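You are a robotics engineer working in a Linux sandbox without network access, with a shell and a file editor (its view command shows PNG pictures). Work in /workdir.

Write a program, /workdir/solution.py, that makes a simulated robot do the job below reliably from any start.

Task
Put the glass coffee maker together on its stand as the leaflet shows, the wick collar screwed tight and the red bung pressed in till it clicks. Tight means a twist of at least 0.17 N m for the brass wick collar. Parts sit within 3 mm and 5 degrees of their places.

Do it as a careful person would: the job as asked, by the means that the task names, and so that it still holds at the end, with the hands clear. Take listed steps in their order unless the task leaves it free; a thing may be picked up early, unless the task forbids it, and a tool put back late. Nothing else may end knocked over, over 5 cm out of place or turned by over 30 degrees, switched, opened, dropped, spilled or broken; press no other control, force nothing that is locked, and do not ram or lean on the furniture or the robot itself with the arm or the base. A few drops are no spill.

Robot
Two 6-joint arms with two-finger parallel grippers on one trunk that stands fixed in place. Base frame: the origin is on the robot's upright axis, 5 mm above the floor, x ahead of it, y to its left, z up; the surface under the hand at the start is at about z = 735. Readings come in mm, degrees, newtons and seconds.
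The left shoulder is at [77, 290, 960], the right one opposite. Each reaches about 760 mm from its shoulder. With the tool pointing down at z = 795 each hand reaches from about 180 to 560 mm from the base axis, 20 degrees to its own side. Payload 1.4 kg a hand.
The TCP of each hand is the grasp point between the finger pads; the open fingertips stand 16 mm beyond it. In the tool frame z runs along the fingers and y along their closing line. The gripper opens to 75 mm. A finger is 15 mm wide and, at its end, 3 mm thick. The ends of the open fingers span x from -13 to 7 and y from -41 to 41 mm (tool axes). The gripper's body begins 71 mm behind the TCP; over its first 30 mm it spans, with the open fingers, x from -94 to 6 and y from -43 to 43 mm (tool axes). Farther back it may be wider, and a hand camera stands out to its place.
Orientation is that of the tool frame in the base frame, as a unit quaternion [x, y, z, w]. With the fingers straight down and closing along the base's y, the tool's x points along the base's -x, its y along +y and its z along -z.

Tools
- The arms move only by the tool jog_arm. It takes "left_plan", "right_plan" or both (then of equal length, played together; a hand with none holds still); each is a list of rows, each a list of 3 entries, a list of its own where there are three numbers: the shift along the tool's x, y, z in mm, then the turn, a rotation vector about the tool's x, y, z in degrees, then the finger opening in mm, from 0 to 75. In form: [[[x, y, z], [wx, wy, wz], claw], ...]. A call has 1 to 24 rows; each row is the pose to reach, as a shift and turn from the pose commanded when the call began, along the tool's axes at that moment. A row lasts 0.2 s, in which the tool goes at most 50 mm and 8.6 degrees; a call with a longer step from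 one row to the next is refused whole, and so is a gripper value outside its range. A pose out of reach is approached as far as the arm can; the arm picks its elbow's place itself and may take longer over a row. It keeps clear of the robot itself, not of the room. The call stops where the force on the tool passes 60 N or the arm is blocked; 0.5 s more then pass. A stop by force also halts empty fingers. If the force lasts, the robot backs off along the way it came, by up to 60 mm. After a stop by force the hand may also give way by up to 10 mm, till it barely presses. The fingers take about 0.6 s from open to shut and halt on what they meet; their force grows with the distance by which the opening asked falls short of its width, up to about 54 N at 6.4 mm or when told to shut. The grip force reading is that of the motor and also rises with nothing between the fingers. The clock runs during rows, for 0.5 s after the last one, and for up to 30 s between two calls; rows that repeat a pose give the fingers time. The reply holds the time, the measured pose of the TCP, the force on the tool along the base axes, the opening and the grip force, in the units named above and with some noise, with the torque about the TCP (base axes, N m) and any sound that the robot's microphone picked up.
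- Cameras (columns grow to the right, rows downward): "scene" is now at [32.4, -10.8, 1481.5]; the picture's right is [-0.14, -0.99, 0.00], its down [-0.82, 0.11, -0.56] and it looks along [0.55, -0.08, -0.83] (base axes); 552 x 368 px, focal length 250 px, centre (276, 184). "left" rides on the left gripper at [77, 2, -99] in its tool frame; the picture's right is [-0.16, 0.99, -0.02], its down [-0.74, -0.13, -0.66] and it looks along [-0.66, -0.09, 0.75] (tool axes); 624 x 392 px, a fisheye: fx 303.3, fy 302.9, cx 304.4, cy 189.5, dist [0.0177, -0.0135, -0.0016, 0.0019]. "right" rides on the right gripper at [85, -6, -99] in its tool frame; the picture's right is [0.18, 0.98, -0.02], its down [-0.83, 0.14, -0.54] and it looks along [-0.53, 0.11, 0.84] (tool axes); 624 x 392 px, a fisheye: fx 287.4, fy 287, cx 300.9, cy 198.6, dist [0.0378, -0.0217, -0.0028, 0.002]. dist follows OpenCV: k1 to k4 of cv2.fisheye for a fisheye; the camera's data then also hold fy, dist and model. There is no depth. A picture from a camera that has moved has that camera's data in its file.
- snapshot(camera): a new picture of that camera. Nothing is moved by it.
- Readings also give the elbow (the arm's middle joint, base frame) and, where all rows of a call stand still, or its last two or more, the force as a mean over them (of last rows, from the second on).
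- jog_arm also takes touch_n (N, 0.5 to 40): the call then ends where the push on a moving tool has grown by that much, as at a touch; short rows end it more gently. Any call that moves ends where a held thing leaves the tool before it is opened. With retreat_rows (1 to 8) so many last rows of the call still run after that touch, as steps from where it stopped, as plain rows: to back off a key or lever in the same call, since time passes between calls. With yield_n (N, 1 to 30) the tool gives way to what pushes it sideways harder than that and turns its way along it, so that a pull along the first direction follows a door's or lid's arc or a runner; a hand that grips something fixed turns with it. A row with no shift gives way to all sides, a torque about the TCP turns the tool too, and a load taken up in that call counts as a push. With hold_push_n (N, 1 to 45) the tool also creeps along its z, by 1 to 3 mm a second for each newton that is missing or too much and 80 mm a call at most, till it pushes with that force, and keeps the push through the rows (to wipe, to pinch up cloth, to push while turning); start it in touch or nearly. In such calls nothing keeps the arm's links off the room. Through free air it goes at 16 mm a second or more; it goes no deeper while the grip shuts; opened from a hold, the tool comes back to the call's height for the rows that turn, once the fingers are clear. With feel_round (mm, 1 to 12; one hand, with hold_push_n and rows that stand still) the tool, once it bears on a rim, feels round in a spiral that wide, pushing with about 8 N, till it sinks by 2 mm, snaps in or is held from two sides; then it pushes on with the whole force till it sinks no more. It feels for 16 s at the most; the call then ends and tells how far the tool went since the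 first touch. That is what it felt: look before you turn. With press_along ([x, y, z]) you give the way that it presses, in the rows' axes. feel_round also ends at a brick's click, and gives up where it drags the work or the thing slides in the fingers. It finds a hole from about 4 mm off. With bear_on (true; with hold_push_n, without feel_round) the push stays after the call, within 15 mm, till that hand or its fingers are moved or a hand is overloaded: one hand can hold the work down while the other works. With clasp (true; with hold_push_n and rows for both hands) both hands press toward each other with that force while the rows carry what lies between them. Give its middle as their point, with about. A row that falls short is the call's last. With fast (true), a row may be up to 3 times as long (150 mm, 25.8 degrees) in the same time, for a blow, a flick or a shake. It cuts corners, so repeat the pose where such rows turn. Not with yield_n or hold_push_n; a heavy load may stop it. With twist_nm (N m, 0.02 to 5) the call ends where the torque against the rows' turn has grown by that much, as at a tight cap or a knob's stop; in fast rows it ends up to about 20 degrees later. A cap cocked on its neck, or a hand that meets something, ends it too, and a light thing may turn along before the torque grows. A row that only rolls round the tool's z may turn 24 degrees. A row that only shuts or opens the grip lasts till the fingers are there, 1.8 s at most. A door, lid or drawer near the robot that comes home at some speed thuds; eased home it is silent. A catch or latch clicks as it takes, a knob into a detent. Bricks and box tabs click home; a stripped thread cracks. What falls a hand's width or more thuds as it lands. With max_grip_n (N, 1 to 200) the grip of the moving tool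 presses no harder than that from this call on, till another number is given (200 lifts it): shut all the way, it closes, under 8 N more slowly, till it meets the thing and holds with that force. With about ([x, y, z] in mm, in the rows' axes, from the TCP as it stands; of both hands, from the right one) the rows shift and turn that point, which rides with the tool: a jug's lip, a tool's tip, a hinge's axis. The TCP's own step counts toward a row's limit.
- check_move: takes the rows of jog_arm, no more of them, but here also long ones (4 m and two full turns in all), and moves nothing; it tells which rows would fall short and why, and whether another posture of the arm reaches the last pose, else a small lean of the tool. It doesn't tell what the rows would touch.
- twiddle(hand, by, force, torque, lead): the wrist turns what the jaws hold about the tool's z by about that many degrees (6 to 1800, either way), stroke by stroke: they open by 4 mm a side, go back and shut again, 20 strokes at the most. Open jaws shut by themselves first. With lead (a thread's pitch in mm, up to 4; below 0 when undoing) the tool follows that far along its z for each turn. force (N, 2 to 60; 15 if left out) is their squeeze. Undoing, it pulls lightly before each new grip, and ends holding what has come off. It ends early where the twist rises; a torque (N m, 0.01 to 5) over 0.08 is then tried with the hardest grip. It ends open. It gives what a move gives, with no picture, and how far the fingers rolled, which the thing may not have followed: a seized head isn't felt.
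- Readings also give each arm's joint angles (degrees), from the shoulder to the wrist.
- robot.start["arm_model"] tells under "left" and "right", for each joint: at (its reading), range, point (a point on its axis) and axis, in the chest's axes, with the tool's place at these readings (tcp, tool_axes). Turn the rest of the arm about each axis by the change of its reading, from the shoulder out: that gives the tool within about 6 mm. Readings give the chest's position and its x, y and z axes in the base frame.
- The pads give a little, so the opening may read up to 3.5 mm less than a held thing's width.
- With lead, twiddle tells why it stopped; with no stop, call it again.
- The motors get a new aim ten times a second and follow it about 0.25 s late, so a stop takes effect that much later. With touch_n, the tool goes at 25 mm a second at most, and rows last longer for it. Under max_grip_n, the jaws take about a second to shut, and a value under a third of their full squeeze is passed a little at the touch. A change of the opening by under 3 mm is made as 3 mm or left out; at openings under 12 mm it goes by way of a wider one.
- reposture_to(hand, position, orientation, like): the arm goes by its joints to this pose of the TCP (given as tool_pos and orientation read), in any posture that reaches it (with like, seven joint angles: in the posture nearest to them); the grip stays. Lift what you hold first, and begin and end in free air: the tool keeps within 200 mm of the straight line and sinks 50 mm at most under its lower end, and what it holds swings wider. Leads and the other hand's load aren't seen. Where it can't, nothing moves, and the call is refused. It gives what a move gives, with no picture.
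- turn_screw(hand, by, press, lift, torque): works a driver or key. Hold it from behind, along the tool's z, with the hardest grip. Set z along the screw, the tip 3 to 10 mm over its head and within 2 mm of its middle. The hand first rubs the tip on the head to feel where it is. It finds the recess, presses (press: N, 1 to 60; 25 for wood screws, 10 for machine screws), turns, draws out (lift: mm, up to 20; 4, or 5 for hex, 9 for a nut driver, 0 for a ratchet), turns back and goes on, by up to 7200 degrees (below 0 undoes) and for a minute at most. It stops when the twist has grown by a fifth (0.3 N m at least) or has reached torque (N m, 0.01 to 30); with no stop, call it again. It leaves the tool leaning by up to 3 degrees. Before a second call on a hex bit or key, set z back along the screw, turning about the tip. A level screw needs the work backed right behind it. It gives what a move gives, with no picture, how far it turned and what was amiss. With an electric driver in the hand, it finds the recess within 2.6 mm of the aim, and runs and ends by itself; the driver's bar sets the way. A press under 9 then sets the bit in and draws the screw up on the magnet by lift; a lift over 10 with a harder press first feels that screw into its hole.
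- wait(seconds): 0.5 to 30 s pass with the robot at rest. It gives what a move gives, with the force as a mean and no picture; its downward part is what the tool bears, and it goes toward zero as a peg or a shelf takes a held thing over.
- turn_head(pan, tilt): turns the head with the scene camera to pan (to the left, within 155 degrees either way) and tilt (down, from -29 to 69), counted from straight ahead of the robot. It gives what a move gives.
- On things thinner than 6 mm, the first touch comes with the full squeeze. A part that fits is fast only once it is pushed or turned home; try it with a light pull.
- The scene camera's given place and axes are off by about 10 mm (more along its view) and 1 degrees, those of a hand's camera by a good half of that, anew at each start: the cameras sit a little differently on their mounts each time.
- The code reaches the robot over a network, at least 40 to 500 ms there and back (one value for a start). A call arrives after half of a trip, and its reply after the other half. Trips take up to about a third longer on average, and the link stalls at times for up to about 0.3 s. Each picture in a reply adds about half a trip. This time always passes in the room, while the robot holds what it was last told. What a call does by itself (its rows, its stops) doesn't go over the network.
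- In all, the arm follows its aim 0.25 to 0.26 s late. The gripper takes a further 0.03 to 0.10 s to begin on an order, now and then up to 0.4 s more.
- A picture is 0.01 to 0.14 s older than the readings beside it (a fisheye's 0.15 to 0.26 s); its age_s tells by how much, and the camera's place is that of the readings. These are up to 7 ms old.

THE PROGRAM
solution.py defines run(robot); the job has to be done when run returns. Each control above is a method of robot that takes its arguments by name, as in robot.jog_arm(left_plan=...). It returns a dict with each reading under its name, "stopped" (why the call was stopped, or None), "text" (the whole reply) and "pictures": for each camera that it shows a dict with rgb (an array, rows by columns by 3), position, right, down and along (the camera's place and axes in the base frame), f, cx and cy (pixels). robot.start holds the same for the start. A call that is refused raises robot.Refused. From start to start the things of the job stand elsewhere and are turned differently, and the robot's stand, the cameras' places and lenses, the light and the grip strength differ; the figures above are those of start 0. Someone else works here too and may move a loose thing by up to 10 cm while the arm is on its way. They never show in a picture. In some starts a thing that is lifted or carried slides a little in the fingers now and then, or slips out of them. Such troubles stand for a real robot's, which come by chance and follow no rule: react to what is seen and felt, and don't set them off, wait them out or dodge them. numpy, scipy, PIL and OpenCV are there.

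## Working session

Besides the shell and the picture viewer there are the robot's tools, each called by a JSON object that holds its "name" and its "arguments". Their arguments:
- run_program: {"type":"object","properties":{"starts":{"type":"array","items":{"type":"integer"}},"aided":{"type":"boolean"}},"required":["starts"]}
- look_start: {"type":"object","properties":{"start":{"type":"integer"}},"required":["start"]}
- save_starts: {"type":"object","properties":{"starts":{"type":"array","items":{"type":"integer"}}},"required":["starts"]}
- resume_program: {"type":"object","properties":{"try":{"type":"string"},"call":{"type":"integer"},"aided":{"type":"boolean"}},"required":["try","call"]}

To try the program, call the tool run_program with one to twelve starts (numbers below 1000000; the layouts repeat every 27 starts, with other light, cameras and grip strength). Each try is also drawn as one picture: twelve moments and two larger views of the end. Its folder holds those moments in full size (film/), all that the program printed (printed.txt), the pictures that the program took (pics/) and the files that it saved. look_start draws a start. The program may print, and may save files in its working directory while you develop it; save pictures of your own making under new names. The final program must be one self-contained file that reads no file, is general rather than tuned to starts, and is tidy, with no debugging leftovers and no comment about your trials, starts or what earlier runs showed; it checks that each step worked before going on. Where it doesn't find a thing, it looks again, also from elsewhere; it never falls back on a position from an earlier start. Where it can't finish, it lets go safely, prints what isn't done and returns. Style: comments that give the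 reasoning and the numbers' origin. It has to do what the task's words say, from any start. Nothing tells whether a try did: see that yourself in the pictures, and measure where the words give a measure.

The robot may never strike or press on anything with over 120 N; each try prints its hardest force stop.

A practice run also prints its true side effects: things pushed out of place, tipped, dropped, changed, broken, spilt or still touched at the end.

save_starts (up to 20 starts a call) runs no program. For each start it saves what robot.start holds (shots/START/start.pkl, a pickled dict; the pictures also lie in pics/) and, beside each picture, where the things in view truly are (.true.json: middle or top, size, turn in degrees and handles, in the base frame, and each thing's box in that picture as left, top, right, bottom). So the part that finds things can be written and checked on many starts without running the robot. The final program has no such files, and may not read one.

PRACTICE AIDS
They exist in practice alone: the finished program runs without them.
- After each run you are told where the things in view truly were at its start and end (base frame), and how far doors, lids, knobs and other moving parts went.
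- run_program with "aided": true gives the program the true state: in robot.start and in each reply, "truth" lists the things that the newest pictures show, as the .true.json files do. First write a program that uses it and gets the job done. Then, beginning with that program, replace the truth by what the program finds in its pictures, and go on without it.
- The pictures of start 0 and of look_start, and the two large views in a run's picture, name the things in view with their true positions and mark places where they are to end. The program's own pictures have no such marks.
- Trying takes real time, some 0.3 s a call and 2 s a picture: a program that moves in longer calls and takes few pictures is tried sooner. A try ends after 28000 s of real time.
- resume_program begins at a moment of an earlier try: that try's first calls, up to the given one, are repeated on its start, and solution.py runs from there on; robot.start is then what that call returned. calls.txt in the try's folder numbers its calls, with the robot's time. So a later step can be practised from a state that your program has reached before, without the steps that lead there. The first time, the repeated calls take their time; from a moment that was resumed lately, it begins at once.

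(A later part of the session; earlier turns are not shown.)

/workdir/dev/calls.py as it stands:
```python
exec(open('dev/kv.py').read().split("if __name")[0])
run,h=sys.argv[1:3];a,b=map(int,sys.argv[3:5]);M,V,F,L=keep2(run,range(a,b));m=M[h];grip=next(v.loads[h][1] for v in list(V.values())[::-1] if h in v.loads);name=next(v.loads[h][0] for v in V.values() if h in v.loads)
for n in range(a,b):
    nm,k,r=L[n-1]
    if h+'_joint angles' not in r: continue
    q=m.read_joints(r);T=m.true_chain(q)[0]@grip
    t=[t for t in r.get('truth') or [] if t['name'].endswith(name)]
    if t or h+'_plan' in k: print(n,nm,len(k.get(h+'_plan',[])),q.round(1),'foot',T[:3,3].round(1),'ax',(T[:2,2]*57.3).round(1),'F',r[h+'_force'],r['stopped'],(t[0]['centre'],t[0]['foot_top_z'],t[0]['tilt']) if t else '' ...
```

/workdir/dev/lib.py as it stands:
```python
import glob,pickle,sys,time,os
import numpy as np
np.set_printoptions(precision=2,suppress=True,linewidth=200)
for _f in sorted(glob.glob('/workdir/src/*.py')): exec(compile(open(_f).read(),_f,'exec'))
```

```bash
cd /workdir && cat src/20_arm.py src/60_world.py; sed -n 1,142p src/10_geometry.py
```

```text
# ---------------------------------------------------------------- arm model

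REAL_JOINTS = [0, 1, 3, 4, 5, 6]    # the third of the seven readings is a joint that this arm lacks
# Masses (kg) of the links beyond joints 2 to 6, estimated from their size, and the give of each
# joint (degrees per N m) that, with these masses, accounts for the sag that the cameras measure.
LINK_MASS = np.array([1.4, 1.0, 0.45, 0.4, 0.7])
JOINT_GIVE = np.array([0.0, 0.05, 0.04, 0.2, 0.8, 0.0])
BACKLASH = np.array([0.08, 0, 0, 0, 0, 0])    # degrees either way; gravity takes it up in the other joints
OFFSETS, CAMERA, SAG, FOOTING = slice(0, 6), slice(6, 12), 12, slice(13, 18)


class ArmModel:
    """Kinematics of one arm, and the errors of its readings as far as they are calibrated.

    `error` holds the joints' constant offsets, the camera's shift and turn in its own axes, the
    relative size of the sag under gravity less one, and the shift and tilt of the arm's foot.
    """

    def __init__(self, start, hand):
        model = start["arm_model"][hand]
        chest = pose(start["chest position"], nearest_turn(np.array(start["chest axes"]).T))
        self.hand = hand
        self.home = np.array(model["at"])[REAL_JOINTS]
        self.limits = np.array(model["range"])[REAL_JOINTS]
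        self.points = apply(chest, np.array(model["point"])[REAL_JOINTS])
        self.axes = unit(np.array(model["axis"])[REAL_JOINTS] @ chest[:3, :3].T)
        self.tool = chest @ pose(model["tcp"], nearest_turn(np.array(model["tool_axes"]).T))
        self.base = self.points[0] * [1, 1, 0]
        self.error = np.zeros(18)
        self.mount = inverse(self.read_pose(start)) @ camera_pose(start["pictures"][hand])

    def read_pose(self, reply):
        return pose(reply[self.hand + "_tool_pos"], Rotation.from_quat(reply[self.hand + "_orientation"]).as_matrix())

    def read_joints(self, reply):
        """The motors' angles. They are read to 0.1 degrees, so the tool's position, read to 0.1 mm, refines them."""
        joints = np.array(reply[self.hand + "_joint angles"])[REAL_JOINTS]
        T, J = self.jacobian(joints)
        J = np.radians(J[:3])
        return joints + J.T @ np.linalg.solve(J @ J.T + np.eye(3), reply[self.hand + "_tool_pos"] - T[:3, 3])

    def chain(self, joints):
        """The tool's pose, and a point on each joint's axis with that axis."""
        R, t, points, axes = np.eye(3), np.zeros(3), np.zeros((6, 3)), np.zeros((6, 3))
        for i in range(6):
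            points[i], axes[i] = R @ self.points[i] + t, R @ self.axes[i]
            R = R @ turn(self.axes[i] * (joints[i] - self.home[i]))
            t = points[i] - R @ self.points[i]
        return pose(t, R) @ self.tool, points, axes

    def jacobian(self, joints):
        """The tool's pose, and its shift and turn per radian of each joint."""
        T, points, axes = self.chain(joints)
        return T, np.vstack([(skew(axes) @ (T[:3, 3] - points)[..., None])[..., 0].T, axes.T])

    def invert(self, target, guess):
        """The chain's angles for a pose, or None (damped least squares; a radian counts as 200 mm)."""
        joints, last, scale = np.array(guess, float), np.inf, np.radians([1, 1, 1, 200, 200, 200])
        for _ in range(40):
            T, J = self.jacobian(joints)
            miss = np.r_[target[:3, 3] - T[:3, 3], scale[3:] * turn_of(target[:3, :3] @ T[:3, :3].T)]
            size, J = np.linalg.norm(miss), J * scale[:, None]
            if size < 0.02 or abs(last - size) < 1e-3 * size:
                break
            step = np.linalg.solve(J.T @ J + 0.01 * np.eye(6), J.T @ miss)
            joints, last = joints + step * min(1, 25 / np.abs(step).max()), size
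            joints = np.clip(joints, self.limits[:, 0] - 8, self.limits[:, 1] + 8)
        return joints if size < 0.2 else None

    def sag(self, joints):
        T, points, axes = self.chain(joints)
        centres = np.vstack([(points[1:4] + points[2:5]) / 2, points[5], apply(T, [-40, 0, -95])])
        moments = np.cumsum((centres * LINK_MASS[:, None])[::-1], 0)[::-1]
        masses = np.cumsum(LINK_MASS[::-1])[::-1]
        torque = (skew(moments - masses[:, None] * points[1:]) @ (-9.81e-3 * UP) * axes[1:]).sum(1)
        return JOINT_GIVE * np.r_[0, torque]

    def deviation(self, joints):
        return self.error[OFFSETS] + (1 + self.error[SAG]) * self.sag(joints)

    def footing(self):
        R = turn([*self.error[FOOTING][3:], 0])
        return pose(self.points[0] - R @ self.points[0] + self.error[FOOTING][:3], R)

    def true_chain(self, joints):
        """As chain, but where the arm truly is at these angles of its motors."""
        T, points, axes = self.chain(joints + self.deviation(joints))
        footing = self.footing()
        return footing @ T, apply(footing, points), axes @ footing[:3, :3].T

    def camera(self):
        """The camera's true pose in the tool frame."""
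        return self.mount @ pose(self.error[CAMERA][:3], turn(self.error[CAMERA][3:]))

    def solve(self, target, guess):
        """Motor angles that truly put the tool at the target, or None."""
        links = self.invert(inverse(self.footing()) @ target, guess)
        return None if links is None else links - self.deviation(links - self.error[OFFSETS])

    def slack(self, joints):
        """Degrees left to the nearest joint limit; the elbow is straight at 14, and stiff and inexact near it."""
        low = np.maximum(self.limits[:, 0], [-180, -180, 28, -180, 8, -180])
        return float(np.minimum(joints - low, self.limits[:, 1] - joints).min())


# --------------------------------------------------------- room and planning

class Trouble(Exception):
    """A step that did not work out."""


STRAY = 100.0    # how far someone else may move a loose thing


@lru_cache(maxsize=None)
def gripper_points(width):
    """Points over the fingers and the gripper's body (tool axes)."""
    points = []
    for z in (14.2, 10, 5, 0, -6, -13.5, -21, -30, -38, -47, -57, -66):
        far = np.interp(z, *FINGER_FAR_EDGE)
        for x in np.linspace(far, 6, int((6 - far) / 9) + 2):
            for y in (np.interp(z, *FINGER_SPLAY), np.interp(z, *FINGER_THICKNESS)):
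                points += [(x, width / 2 + y, z), (x, -width / 2 - y, z)]
    body = np.stack(np.meshgrid(np.linspace(-94, 6, 9), np.linspace(-44, 44, 8), [-71, -86, -101]), -1).reshape(-1, 3)
    on_surface = (body[:, 2] == -71) | (np.abs(body[:, 1]) == 44) | (np.abs(body[:, 0] + 44) == 50)
    return np.vstack([points, body[on_surface]])


@lru_cache(maxsize=None)
def gripper_tree(width):
    return cKDTree(gripper_points(width))


def arm_balls(model, T, pivots):
    """Balls (centres, radii) round the camera, its bracket, the wrist and the forearm, sized from pictures."""
    camera = model.camera()
    housing = apply(camera, [0, 0, -10])
    hand = [housing] + [(x, housing[1] * x / 70, -110) for x in (15, 30, 45, 60)] + [(-44, 0, -125), (-44, 0, -160)]
    forearm = np.linspace(pivots[3], pivots[2], 6)
    # The fifth joint's motor stands out 50 mm from its pivot, away from where the wrist's axes cross.
    wrist = [(pivots[3] + pivots[4]) / 2, pivots[4] + 25 * unit(pivots[4] - apply(T, [-44, 0, -166]))]
    return np.vstack([apply(T, hand), wrist, forearm]), np.array([16] + [8] * 4 + [38] * 4 + [48] * 6)


class World:
    """Where things are believed to be."""

    def __init__(self):
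        # Until the table has been seen, everything below this height counts as taken: the tallest
        # part, the funnel in its rack, stands 207 mm above a table at about 735.
        self.table = 960.0
        self.top = None        # which plots are the table's free top
        self.places = {}       # pose of each part that is not in a hand
        self.loose = set()     # the parts that stand free on the table
        self.fixtures = []     # (shape, pose) of what only has to be kept clear of, such as the rack's board
        self.clutter = None    # points seen on other things, such as the leaflet

    def in_rack(self, name):
        """Whether a thing is one of the rack's posts or stands in one."""
        return any(np.linalg.norm((self.places[name] - self.places[post])[:2, 3]) < 15 for post in RACK_POSTS.values())

    def obstacles(self, ignore=()):
        return [(SHAPES[name], T) for name, T in self.places.items() if name not in ignore] + self.fixtures

    def clearance(self, points, radii=0.0, ignore=(), wary=False):
        """Least distance from these balls to anything but the things named; if wary, also to
        wherever a loose part may have been moved."""
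        # The trunk and the shoulders, as large as check_move shows the robot to take them.
        room = np.minimum(box_distance(points, [0, 0, 0], [175, 400, 850]),
                          box_distance(np.abs(points), [60, 300, 0], [70, 70, 990], 70))
        if "table" not in ignore:
            room = np.minimum(room, points[:, 2] - self.table)
        if self.clutter is not None:    # a thing may reach 30 mm beyond the features on it
            room = np.minimum(room, self.clutter.query(points, distance_upper_bound=150)[0] - 30)
        for name in self.loose if wary else ():
            aside = np.hypot(*(points - self.places[name][:3, 3])[:, :2].T) - SHAPES[name].radius - STRAY
            room = np.minimum(room, np.maximum(aside, points[:, 2] - self.table - SHAPES[name].height))
        least = (room - radii).min()
        for shape, T in self.obstacles(ignore):
            local = apply(inverse(T), points)
            rough = np.maximum(np.hypot(local[:, 0], local[:, 1]) - shape.radius, local[:, 2] - shape.height) - radii
            near = rough < least
            if near.any():
                least = min(least, (shape.distance(local[near]) - np.broadcast_to(radii, near.shape)[near]).min())
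        return float(least)
from collections import namedtuple
from functools import lru_cache
from itertools import combinations, product

import cv2
import numpy as np
from scipy import ndimage, sparse
from scipy.sparse.csgraph import connected_components
from scipy.spatial import Delaunay, cKDTree
from scipy.spatial.transform import Rotation

HANDS = ("left", "right")
SIDE = {"left": 1.0, "right": -1.0}
OTHER = {"left": "right", "right": "left"}
UP = np.array([0.0, 0.0, 1.0])
BASE = np.eye(4)


# ------------------------------------------------------------------ geometry
# Millimetres and degrees throughout; a pose is a 4 x 4 matrix.

def unit(v):
    v = np.asarray(v, float)
    return v / np.maximum(np.linalg.norm(v, axis=-1, keepdims=True), 1e-12)


def skew(v):
    """Cross-product matrices of one vector or of many."""
    return np.cross(np.eye(3), np.asarray(v, float)[..., None, :])


def turn(rotvec):
    return cv2.Rodrigues(np.radians(np.asarray(rotvec, float)))[0]


def turn_of(matrix):
    return Rotation.from_matrix(matrix).as_rotvec(degrees=True)


def nearest_turn(matrix):
    """The rotation that a matrix of rounded figures stands for."""
    return Rotation.from_matrix(matrix).as_matrix()


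def pose(position=(0, 0, 0), axes=np.eye(3)):
    T = np.eye(4)
    T[:3, :3], T[:3, 3] = axes, position
    return T


def inverse(T):
    return pose(-T[:3, :3].T @ T[:3, 3], T[:3, :3].T)


def apply(T, points):
    return np.asarray(points, float) @ T[:3, :3].T + T[:3, 3]


def shifted(T, shift):
    return pose(T[:3, 3] + shift, T[:3, :3])


def between(A, B, t):
    """The pose at the share t of the straight way from A to B."""
    return pose(A[:3, 3] + t * (B[:3, 3] - A[:3, 3]), A[:3, :3] @ turn(t * turn_of(A[:3, :3].T @ B[:3, :3])))


def apart(A, B):
    """Distance and angle between two poses."""
    return float(np.linalg.norm(B[:3, 3] - A[:3, 3])), float(np.linalg.norm(turn_of(A[:3, :3].T @ B[:3, :3])))


def spun(T, angle):
    """T after a turn about its own z axis."""
    return T @ pose(axes=turn([0, 0, angle]))


def heading(yaw):
    return np.array([np.cos(np.radians(yaw)), np.sin(np.radians(yaw)), 0.0])


def bearing(v):
    return float(np.degrees(np.arctan2(v[1], v[0])))


def wrap(angle):
    return (angle + 180.0) % 360.0 - 180.0


def lean(T):
    """Angle between a part's axis and the vertical."""
    return float(np.degrees(np.arccos(np.clip(T[2, 2], -1, 1))))


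def hand_axes(yaw, pitch):
    """Tool axes with a level closing line: pitch 0 points the fingers down, 90 ahead along yaw."""
    return turn([0, 0, yaw]) @ turn([0, -pitch, 0]) @ np.diag([-1.0, 1.0, -1.0])


def hand_yaw(T):
    return bearing(np.cross(T[:3, 1], UP))


def grip_pitch(grip):
    """The pitch at which the hand has a part upright, from the part's pose in the tool frame."""
    return float(np.degrees(np.arctan2(-grip[0, 2], -grip[2, 2])))


class Lens:
    """The pinhole or fisheye model that comes with a picture."""

    def __init__(self, picture):
        self.f = np.array([picture["f"], picture.get("fy", picture["f"])])
        self.c = np.array([picture["cx"], picture["cy"]])
        self.k = np.array(picture["dist"]) if "dist" in picture else None

    def _stretch(self, angle):
        a = angle * angle
        return 1 + a * (self.k[0] + a * (self.k[1] + a * (self.k[2] + a * self.k[3])))

    def project(self, q):
        if self.k is None:
            return q[..., :2] / np.maximum(q[..., 2:], 1e-3) * self.f + self.c
        r = np.maximum(np.hypot(q[..., 0], q[..., 1]), 1e-9)
        angle = np.minimum(np.arctan2(r, q[..., 2]), 1.5)
        return q[..., :2] * (angle * self._stretch(angle) / r)[..., None] * self.f + self.c

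    def jacobian(self, q):
        return np.stack([self.project(q + e) - self.project(q - e) for e in 0.05 * np.eye(3)], -1) / 0.1

    def rays(self, pixels):
        m = (np.asarray(pixels, float) - self.c) / self.f
        if self.k is None:
            return unit(np.concatenate([m, np.ones_like(m[..., :1])], -1))
        angle = r = np.maximum(np.linalg.norm(m, axis=-1), 1e-9)
        for _ in range(6):
            angle = r / self._stretch(angle)
        return np.concatenate([m * (np.sin(angle) / r)[..., None], np.cos(angle)[..., None]], -1)


def camera_pose(picture):
    return pose(picture["position"], nearest_turn(np.array([picture["right"], picture["down"], picture["along"]]).T))
```

```bash
cd /workdir && sed -n 196,204p runs/048_start42/calls.txt | cut -c1-300; timeout 300 python3 dev/calls.py 048_start42 left 194 203; cat dev/kv.py | head -60
```

```text
196 455.9 s wait
197 456.4 s snapshot
198 458.4 s wait
199 458.9 s snapshot
200 462.6 s jog_arm
201 466.1 s jog_arm
202 468.3 s jog_arm
203 472.9 s jog_arm
204 474.4 s wait
194 jog_arm 4 [39.2 37.4 98.9 45.4 90.2 -3.3] foot [320.8  81.5 739.2] ax [-0. -0.] F [0.6, -0.1, 0.2] None 
195 jog_arm 5 [39.1 34.  96.8 51.  90.2 -3.1] foot [319.9  82.  769.7] ax [ 0.1 -0. ] F [0.3, 0.5, -3.0] None 
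200 jog_arm 24 [ 38.9  16.5 105.6  59.7  90.2  -3.3] foot [275.8 118.8 839.4] ax [-0.  0.] F [-0.3, 0.0, -0.5] stopped in row 6 (left hand): the held thing left the tool; the commanded pose is now the measured one 
201 jog_arm 12 [-41.5 -13.2 106.1  72.4  72.5 -52.3] foot [270.6 447.3 974.1] ax [-23.9   4. ] F [1.5, 0.7, -0.1] None 
202 jog_arm 4 [-41.5 -13.4 106.1  72.5  72.3 -52.3] foot [270.4 446.6 975. ] ax [-24.1   4.1] F [-0.6, -1.1, 0.2] None 
exec(open('/workdir/dev/vw.py').read())
def pic(p): return p if p['rgb'].ndim==3 else dict(p,rgb=cv2.imdecode(p['rgb'],1)[...,::-1])
def keep(run):
    first,E,K,L=pickle.load(open(f'runs/{run}/keep.pkl','rb'));M={h:ArmModel(first,h) for h in HANDS}
    for h in HANDS: M[h].error[:]=E[h]
    V={k[1]:View(k[2],pic(k[3]),M,k[4],k[5],k[6]) for k in K if k[0]=='view'}
    return M,V,[k for k in K if k[0]=='fit'],L
def keep2(run,nos):
    first,E,K,L=pickle.load(open(f'runs/{run}/keep.pkl','rb'));M={h:ArmModel(first,h) for h in HANDS}
    for h in HANDS: M[h].error[:]=E[h]
    V={k[1]:View(k[2],pic(k[3]),M,k[4],k[5],k[6]) for k in K if k[0]=='view' and k[1] in nos}
    return M,V,[k for k in K if k[0]=='fit'],L
def showfits(run,sel=None,out='v/a.png',cols=4,size=380,half=None,dots=True):
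    M,V,F,L=keep(run);ims=[]
    for i,f in enumerate(F):
        if sel is not None and i not in sel and i-len(F) not in sel: continue
        _,n,level,start,spread,pivot,T,S=f;sh=SHAPES[n.strip('^')];sh2=Upper(sh,level) if level else sh
        if level: sh2.radius=sh.radius
        for no,fr,o in S:
            if no in V: ims.append(lab(overlay(V[no],[(sh2,fr@T)],half,[(SHAPES[a],b) for a,b in o],size,dots),f'{i} {n} v{no}'))
    grid(ims,cols,out)
def rig_of(path):
    d=pickle.load(open(path,'rb'));w=World();r=Rig(type('R0',(),dict(start=d['start'])),w);r.reply=d['reply']
    for h in HANDS: r.models[h].error[:]=d['err'][h]
    for k,v in d['rig'].items(): setattr(r,k,v)
    w.table,w.places,w.loose=d['table'],d['places'],d['loose'];w.fixtures=[(cylinder(a,b),T) for a,b,T in d['fixtures']];w.clutter=None if d['clutter'] is None else cKDTree(d['clutter'])
    if 'tube' not in w.places and w.fixtures: w.places['tube'],w.places['socket']=w.fixtures[0][1],w.fixtures[1][1];w.fixtures=[(RACK_BOARD,w.fixtures[3][1])]
    w.top=d.get('top');S=Sight(r);return r,S,Handler(r,S)
if __name__=='__main__' and len(sys.argv)>1: showfits(sys.argv[1],[int(a) for a in sys.argv[2:]] or None)
```

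```bash
cd /workdir && cat dev/dry.py; echo ------; cat dev/dry3.py; echo -----; cat dev/dryall.sh; nproc; cat dev/vw.py | head -20
```

```text
exec(open('/workdir/dev/vw.py').read())
import traceback
STIFFNESS=STIFFNESS*1e9;FRICTION=FRICTION*0;TREMOR=TREMOR*0;BACKLASH=BACKLASH*0
class Stub:
    def __init__(s,r,h): s.hands={h:r.tool(h) for h in HANDS};s.loads={};s.name=h;s.T=r.tool(h)
def fit_shape(shape,start,*a,**k): return Fit(start,0.8,100)
Sight.sighting=lambda s,v,n,f=BASE:(v,f,[])
VERB=os.environ.get('V')
def job_for(s,edit=None):
    top=None
    if s<14: st=pickle.load(open(glob.glob(f'runs/01[45]_start{s}')[0]+'/survey.pkl','rb'))[0];E,places,table,clutter=pickle.load(open(f'dev/w{s}.pkl','rb'))
    else:
        d=pickle.load(open(sorted(glob.glob(f'runs/*_start{s}/state_step0.pkl'))[-1],'rb'));st,E,table,clutter,top=d['start'],d['err'],d['table'],d['clutter'],d['top'];places={k:v for k,v in d['places'].items() if k not in('tube','socket')}
    j=Job(type('R0',(),dict(start=st)));r=j.rig;w=j.world;r.reply=dict(r.reply);r.n=0;r.looks=0;r.rows=0
    for h in HANDS: r.models[h].error[:]=E[h];r.motors[h]=r.aim[h]=r.solve(h,hand_pose(h,*REST))
    w.table=table;w.places={k:v.copy() for k,v in places.items()};w.loose=set(places)-{'funnel','rod'};w.clutter=None if clutter is None else cKDTree(getattr(clutter,'data',clutter))
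    w.top=PLOTS[...,0]>270 if top is None else top
    feet={p:np.r_[w.places[name][:2,3],w.table] for name,p in RACK_POSTS.items()};w.places.update({p:pose(f) for p,f in feet.items()})
    w.fixtures=[(RACK_BOARD,pose(sum(feet.values())/2))]
    if edit: edit(w)
    def jog(h,aims,**o):
        r.n+=1;r.rows+=len(aims);r.motors[h]=r.aim[h]=aims[-1];r.reply[h+'_wrist_torque']=[0,0,1];return True
    def grip(h,o,**k):
        r.opening[h]=float(o);wd=o
        if o==0:
            tip=apply(r.tool(h),[0,0,6]);near=[n for n,T in w.places.items() if n in HOLDS and np.linalg.norm(apply(T,hold_for(n,grip_pitch(spun(inverse(r.tool(h))@T,0))).height*UP)-tip)<12]
            wd=hold_for(near[0],grip_pitch(inverse(r.tool(h))@w.places[near[0]])).width if near else 52 if OTHER[h] in r.loads else 0
        r.reply[h+'_width']=wd;r.n+=1;return wd
    def look(h): r.looks+=1;return Stub(r,h)
    r.jog,r.grip,r.look,r.call=jog,grip,look,lambda *a,**k:r.reply;r.heard='snap'
    return j
NOTES=[]
def note(cls,n,f):
    g=getattr(cls,n)
    def k(s,*a,**kw):
        out=g(s,*a,**kw);t=f(s,out,*a,**kw)
        if t: NOTES.append(t)
        return out
    setattr(cls,n,k)
note(Handler,'pick',lambda s,o,n,p:f'{n}:{p.hand[0]}{p.pitch:.0f}({p.score:.0f})')
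note(Handler,'put',lambda s,o,h,p:f'put{p[0][0]:.0f},{p[0][1]:.0f}'+(f'/{p.tilt:.0f}' if p.tilt else ''))
note(Job,'push_stance',lambda s,o,d:f'push:{o[0][0]}')
note(Sight,'watch',lambda s,o,h,p,count=2,*a,**k:f'w{len(o)}' if len(o)<count else '')
note(Handler,'release',lambda s,o,h:(f'drop{(s.world.places["rod"][2,3]-s.home("rod")[2]):.0f}' if 'rod' in s.world.places and s.world.places['rod'][2,3]>s.world.table+100 and 'lid' in s.world.loose else ''))
_ex=Rig.explore
def ex(*a):
    t=time.time();w=_ex(*a);NOTES.append(f'RRT{w and len(w)}/{time.time()-t:.1f}s');return w
Rig.explore=staticmethod(ex)
_route=Rig.route
def route(s,h,goal):
    w=_route(s,h,goal)
    if w is None and VERB:
        M=s.models[h]
        for q in (s.motors[h],goal): T=M.true_chain(q)[0];print('  noway',h,q.round(),T[:3,3].round(),'room %.1f'%s.clearance(h,q),s.width(h),list(s.loads.values())[0][0] if s.loads else '')
        print('  ',{k:v[:2,3].round().tolist() for k,v in s.world.places.items()},s.tool(OTHER[h])[:3,3].round())
    return w
Rig.route=route
def dry(s,edit=None):
    j=job_for(s,edit);NOTES.clear();t=time.time();w=j.world;P=w.places['stand']
    try:
        for text,step in j.steps()[1:]: step()
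    except Exception as e:
        NOTES.append('FAIL '+text+': '+repr(e))
        if not isinstance(e,Trouble) or VERB: print(' < '.join(f'{f.name}:{f.lineno}' for f in traceback.extract_tb(e.__traceback__)[::-1]))
    print(s,P[:2,3].round(),round(bearing(P[:3,0])),f'{time.time()-t:.0f}s calls {j.rig.n} rows {j.rig.rows} looks {j.rig.looks}',*NOTES,flush=True)
if __name__=='__main__':
    for s in sys.argv[1:]: dry(int(s))
------
exec(open('/workdir/dev/dry.py').read().split("if __name__")[0])
ORDER=['lamp','globe','bung','funnel','rod','lid']
def case(name,seed):
    g=np.random.default_rng(seed);j=job_for(seed%14);w=j.world;H=j.handler;NOTES.clear();t=time.time()
    if name in ORDER:
        for n in ('collar','burner'): del w.places[n];w.loose.discard(n)
        for n in ORDER[:ORDER.index(name)]: w.places[n]=pose(H.home(n));w.loose-={n,'stand'}
    tilt=g.choice([x for x in RESTS[name] if x])
    while True:
        T=resting(name,np.array([g.uniform(300,570),g.uniform(-330,330),w.table]),tilt,g.uniform(0,360))
        if w.clearance(apply(T,SHAPES[name].surface),ignore=('table',name))>0: break
    w.places[name]=T;w.loose.add(name)
    try:
        if name in('lamp','burner'): j.workplace(name)
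        elif name=='collar': H.fetch(name,flat_berth(H.free_spots(name,np.array([380,200,0]))[0]))
        else: H.fetch(name,H.seat_berth(name))
    except Exception as e:
        NOTES.append('FAIL '+repr(e))
        if not isinstance(e,Trouble): traceback.print_exc()
    print(name,seed,middle(name,T)[:2].round(),tilt,round(bearing(T[:3,2])),'gap %.0f'%w.clearance(apply(T,SHAPES[name].surface),ignore=('table',name)),f'{time.time()-t:.0f}s',*NOTES,flush=True)
if __name__=='__main__':
    for s in range(int(sys.argv[2]),int(sys.argv[3])): case(sys.argv[1],s)
-----
cd /workdir; V=1 OMP_NUM_THREADS=1 python3 dev/dry.py 0 1 2 3 4 5 6 > v/d1.txt & V=1 OMP_NUM_THREADS=1 python3 dev/dry.py 7 8 9 10 11 12 13 > v/d2.txt; wait; cat v/d1.txt v/d2.txt
2
exec(open('/workdir/dev/lib.py').read())
def tpose(t): return pose(t['centre'][:2]+[t['foot_top_z'][0]],turn([0,0,t['yaw']+90]))@pose([12.1,0,0]) if 'stand' in t['name'] else pose(t['centre'][:2]+[t['foot_top_z'][0]])
def loads(run):
    st,L,truth=pickle.load(open(f'{run}/survey.pkl','rb'));M={h:ArmModel(st,h) for h in HANDS}
    return st,M,[View(l['name'],l['picture'],M,l['joints'],l['widths']) for l in L],truth
def grid(ims,cols,out='v/a.png'):
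    H=max(i.shape[0] for i in ims);W=max(i.shape[1] for i in ims);rows=-(-len(ims)//cols)
    g=np.zeros((rows*H,cols*W,3),np.uint8)
    for k,i in enumerate(ims): g[k//cols*H:k//cols*H+i.shape[0],k%cols*W:k%cols*W+i.shape[1]]=i
    cv2.imwrite(out,g[...,::-1])
def lab(im,t):
    im=np.ascontiguousarray(im);cv2.putText(im,str(t),(4,14),0,0.5,(255,255,0),1);return im
def bright(im,g=0.7): return (255*(im/255.)**g).astype(np.uint8)
def overlay(v,items,half=None,others=(),size=400,dots=True):
    shape,T=items[0];c=v.pixels(apply(T,[0,0,shape.height/2]))
    if half is None: half=1.25*max(shape.radius*1.2,shape.height/2)*300/np.linalg.norm(T[:3,3]-v.T[:3,3])
    sc=size/2/half
    A=np.array([[-sc,0,size/2+sc*c[0]],[0,-sc,size/2+sc*c[1]]]) if v.name!='scene' else np.array([[sc,0,size/2-sc*c[0]],[0,sc,size/2-sc*c[1]]])
    im=bright(cv2.warpAffine(v.rgb,A,(size,size),flags=cv2.INTER_CUBIC)).copy()
    for k,(shape,T) in enumerate(items if dots else []):
```

```bash
cd /workdir && cat src/55_search.py; cat dev/h.py
```

```text
# ------------------------------------------------------ searching the table

TABLE_AREA = ((180, -600), (860, 600))    # all that the hands reach, however the table is turned
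CELL, PLOT = 2.0, 4.0                     # mm per cell of the maps of edges, and of those of colour
PLOTS = np.dstack(np.meshgrid(*(np.arange(*ends, PLOT) for ends in zip(*TABLE_AREA)), 0.0, indexing="ij"))
# The circles (radius, height) by which each part is first picked out.
MARKS = {"stand": [(37, 84), (30.5, 84)], "collar": [(15, 0), (15, 12.5)], "burner": [(26, 0), (26, 23.2), (10, 38)],
         "bung": [(22, 14.3), (22, 26.7), (8, 26.7)], "lid": [(38, 6.6), (38, 9.6)],
         "globe": [(44.3, 42.5), (21.2, 93), (21.2, 122.3), (17.7, 125)],
         "funnel": [(36.7, 199), (36.7, 207), (33, 207)], "lamp": [(26, 0), (26, 23.2), (15, 43)]}


class EdgeMaps:
    """The views laid onto level planes. At its own height a level circle is a circle in all of
    them and its edges add up; everything else lands somewhere different for each view."""

    def __init__(self, views, low, high):
        self.views, self.low, self.layers = views, np.array(low, float), {}
        self.coarse = np.ceil((np.array(high) - low) / (8 * CELL)).astype(int)

    def layer(self, height):
        """Mean edge direction per cell as a complex number at twice its angle, so that its sign drops out."""
        if height not in self.layers:
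            x, y = self.low[:, None, None] + CELL * (8 * np.indices(self.coarse) + 3.5)
            total, count, size = 0, 0, tuple(8 * self.coarse[::-1])
            for view in self.views:
                local = apply(inverse(view.T), np.dstack([x, y, np.full_like(x, height)]))
                pixels = cv2.resize(view.lens.project(local).astype(np.float32), size)
                seen = cv2.remap(view.open.astype(np.float32), pixels, None, cv2.INTER_NEAREST)
                seen = cv2.erode(seen, np.ones((3, 3)))
                colour = cv2.transform(sample(view.smooth, pixels), CHANNELS)
                gradient = cv2.Sobel(colour, -1, 0, 1, scale=0.125) + 1j * cv2.Sobel(colour, -1, 1, 0, scale=0.125)
                doubled = np.einsum("ijk,ijk->ij", gradient, gradient)
                total, count = total + seen * doubled / (np.abs(doubled) + FAINT_EDGE ** 2), count + seen
            self.layers[height] = total / (count + 0.1 * len(self.views))
        return self.layers[height]

    def score(self, name, foot):
        """How well the part's circles show round each cell, from 0 to 1."""
        total = 0
        for radius, height in MARKS[name]:
            offsets = np.arange(-(radius // CELL) - 3, radius // CELL + 4) * CELL
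            place = offsets[:, None] + 1j * offsets
            ring = np.exp(-0.5 * ((np.abs(place) - radius) / 1.2) ** 2)
            kernel = ring * np.exp(2j * np.angle(place)) / ring.sum()
            layer = self.layer(3 * round((foot + height) / 3))
            total = total + cv2.filter2D(layer.real, -1, kernel.real) + cv2.filter2D(layer.imag, -1, kernel.imag)
        return total / len(MARKS[name])

    def peaks(self, name, feet, count):
        """The best (score, position) pairs for a part whose foot is at one of these heights."""
        scores = np.array([self.score(name, foot) for foot in feet])
        best = scores.max(0)
        cells = np.argwhere(best == ndimage.maximum_filter(best, 9))
        cells = cells[np.argsort(-best[tuple(cells.T)])[:count]]
        return [(float(best[i, j]), np.r_[self.low + CELL * np.array([i, j]), feet[scores[:, i, j].argmax()]])
                for i, j in cells]


def cover(views, table, top, known):
    """For each plot, the share of the views in which it shows neither the bare table nor one of the
    known (shape, pose) pairs. The table's colour is taken from the plots marked in top."""
    points, total, count = PLOTS + (table + 7) * UP, np.zeros(top.shape), 0.2 + 0.04 * len(views)
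    for view in views:
        hidden = np.zeros(view.rgb.shape[:2], np.uint8)
        for shape, T in known:
            outline = apply(T, shape.edges(apply(inverse(T), view.T[:3, 3]), 4.0)[0])
            outline = view.pixels(outline[view.sees(outline)]).astype(np.int32)
            if len(outline):
                cv2.fillConvexPoly(hidden, cv2.convexHull(outline), 1)
        pixels = view.pixels(points)
        seen = view.sees(points) & (sample(cv2.dilate(hidden, np.ones((9, 9))), pixels) == 0)
        if (seen & top).sum() > 100:
            colour = sample(view.smooth, pixels)
            # Grain and soft shadows stay under 0.06 on this scale, the dullest part is over 0.12.
            odd = np.linalg.norm((colour / np.median(colour[seen & top], 0) - 1) @ CHANNELS.T * [0.5, 1, 1], axis=-1)
            total, count = total + seen * np.clip(odd / 0.06 - 1, 0, 1), count + seen
    return total / count
# dev harness appended after src: recording
import pickle,time
np.set_printoptions(precision=2,suppress=True,linewidth=200)
def tpose(t): return pose(t['centre'][:2]+[t['foot_top_z'][0]],turn([0,0,t['yaw']+90]))@pose([12.1,0,0]) if 'stand' in t['name'] else pose(t['centre'][:2]+[t['foot_top_z'][0]])
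class Spy:
    def __init__(s,robot): s.robot=robot;s.start=robot.start;s.Refused=robot.Refused;s.n=0;s.truth={};s.log=[];s.fresh=[];s.note(robot.start)
    def note(s,r):
        for t in r.get('truth') or []: s.truth[t['name'].split()[-1]]=t
    def __getattr__(s,name):
        def f(**k):
            r=getattr(s.robot,name)(**k);s.n+=1;s.note(r)
            if name=='snapshot': s.last=r['pictures'][k['camera']];s.fresh=[t['name'].split()[-1] for t in r.get('truth') or []]
            s.log.append((name,k,{a:b for a,b in r.items() if a not in('pictures','text')}))
            extra={a:b for a,b in r.items() if not a.startswith(('left_','right_','chest','head','text','truth','pictures','time_s','stopped in','stops so far','taken')) and 'joints allow' not in a and b is not None}
            if extra: log('   !',s.n,extra)
            return r
        return f
LOG=open('dbg.txt','w');KEEP=[]
def log(*a): print(*a,file=LOG,flush=True)
def nameof(sh): return next((n for n,s in SHAPES.items() if s is sh),None) or '^'+nameof(sh.shape)
_fit=fit_shape;QUIET=[False]
def fit_shape(shape,start,spread,sightings,pivot=(0,0,0)):
    f=_fit(shape,start,spread,sightings,pivot)
    if not QUIET[0]:
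        log('     fit %-8s'%nameof(shape),[getattr(s[0],'no',-1) for s in sightings],'d',(apply(f.T,pivot)-apply(start,pivot)).round(1),'rot',turn_of(f.T[:3,:3]@start[:3,:3].T).round(1),'share %.2f n %d'%(f.share,f.count))
        KEEP.append(('fit',nameof(shape),getattr(shape,'level',None),start,spread,pivot,f.T,[(getattr(v,'no',-1),fr,[(n,T) for s,T in o for n in SHAPES if SHAPES[n] is s]) for v,fr,o in sightings]))
    return f
_look=Rig.look
def look(s,h):
    v=_look(s,h);v.no=s.robot.n
    KEEP.append(('view',v.no,h,dict(s.robot.last,rgb=cv2.imencode('.jpg',s.robot.last['rgb'][...,::-1],[cv2.IMWRITE_JPEG_QUALITY,98,cv2.IMWRITE_JPEG_SAMPLING_FACTOR,cv2.IMWRITE_JPEG_SAMPLING_FACTOR_444])[1]),v.joints,v.widths,v.loads));return v
Rig.look=look
def trace(cls,*names):
    for n in names:
        def mk(f,n):
            def g(s,*a,**k):
                r=getattr(s,'rig',s);log(f'{r.robot.n} {r.reply["time_s"]:.0f}s >{n}',*[x.round(1) if isinstance(x,np.ndarray) and x.ndim==1 else x for x in a if not(isinstance(x,(list,np.ndarray)) and np.ndim(x)!=1) and not (isinstance(x,list) and x and isinstance(x[0],View))])
                return f(s,*a,**k)
            return g
        if hasattr(cls,n): setattr(cls,n,mk(getattr(cls,n),n))
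trace(Handler,'pick','put','release','bring','fetch','line_up','lower');trace(Sight,'search','watch')
def say(r,h,tag=''):
    T=r.tool(h);p=r.reply
    log(f"{r.robot.n} {p['time_s']:6.1f} {tag:10s} p",T[:3,3].round(1),'z',(T[:3,2]*57.3).round(1),'yaw %.1f'%hand_yaw(T),'F',p[h+'_force'],'M',p[h+'_wrist_torque'],'w',p[h+'_width'],p[h+'_grasp_force'],*(('held',r.held(h)[:3,3].round(1)) if h in r.loads else ()))
def tell(r,*names):
    for n in names:
        t=r.robot.truth.get(n)
        if t: log('      truth',n,'' if n in r.robot.fresh else '(old)',t['centre'],'yaw',t['yaw'],'tilt',t['tilt'],t['foot_top_z'])
def state(r):
    w=r.world
    return dict(start=r.first,err={h:r.models[h].error for h in HANDS},rig={k:getattr(r,k) for k in 'motors aim aim_unsure play drag bias opening loads span heard barred'.split()},reply={k:v for k,v in r.reply.items() if k!='pictures'},
      top=w.top,table=w.table,places=w.places,loose=w.loose,fixtures=[(s.radius,s.height,T) for s,T in w.fixtures],clutter=None if w.clutter is None else np.array(w.clutter.data),truth=r.robot.truth,n=r.robot.n)
def mark(r,tag): pickle.dump(state(r),open(f'state_{tag}.pkl','wb'));log('== mark',tag,'call',r.robot.n);log('   time',r.reply['time_s'])
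def restore(robot,path):
    d=pickle.load(open(path,'rb'));w=World();r=Rig(type('R0',(),dict(start=d['start'])),w);r.robot=robot;r.first=d['start'];r.reply=d['reply']
    for h in HANDS: r.models[h].error[:]=d['err'][h]
    for k,v in d['rig'].items(): setattr(r,k,v)
    w.table,w.places,w.loose=d['table'],d['places'],d['loose'];w.fixtures=[(cylinder(a,b),T) for a,b,T in d['fixtures']];w.clutter=None if d['clutter'] is None else cKDTree(d['clutter'])
    w.top=d['top'] if 'top' in d else pickle.load(open('/workdir/dev/top11.pkl','rb'))
    if 'tube' not in w.places: w.places['tube'],w.places['socket']=w.fixtures[0][1],w.fixtures[1][1];w.fixtures=[(RACK_BOARD,w.fixtures[3][1])]
    robot.truth=d['truth'];robot.n=d['n'];return r
def begin(robot,path=None):
    spy=Spy(robot)
    if path: r=restore(spy,path)
    else: r=Rig(spy,World());r.first=robot.start
    return r
def finish(r): pickle.dump((r.first,{h:r.models[h].error for h in HANDS},KEEP,r.robot.log),open('keep.pkl','wb'))
```

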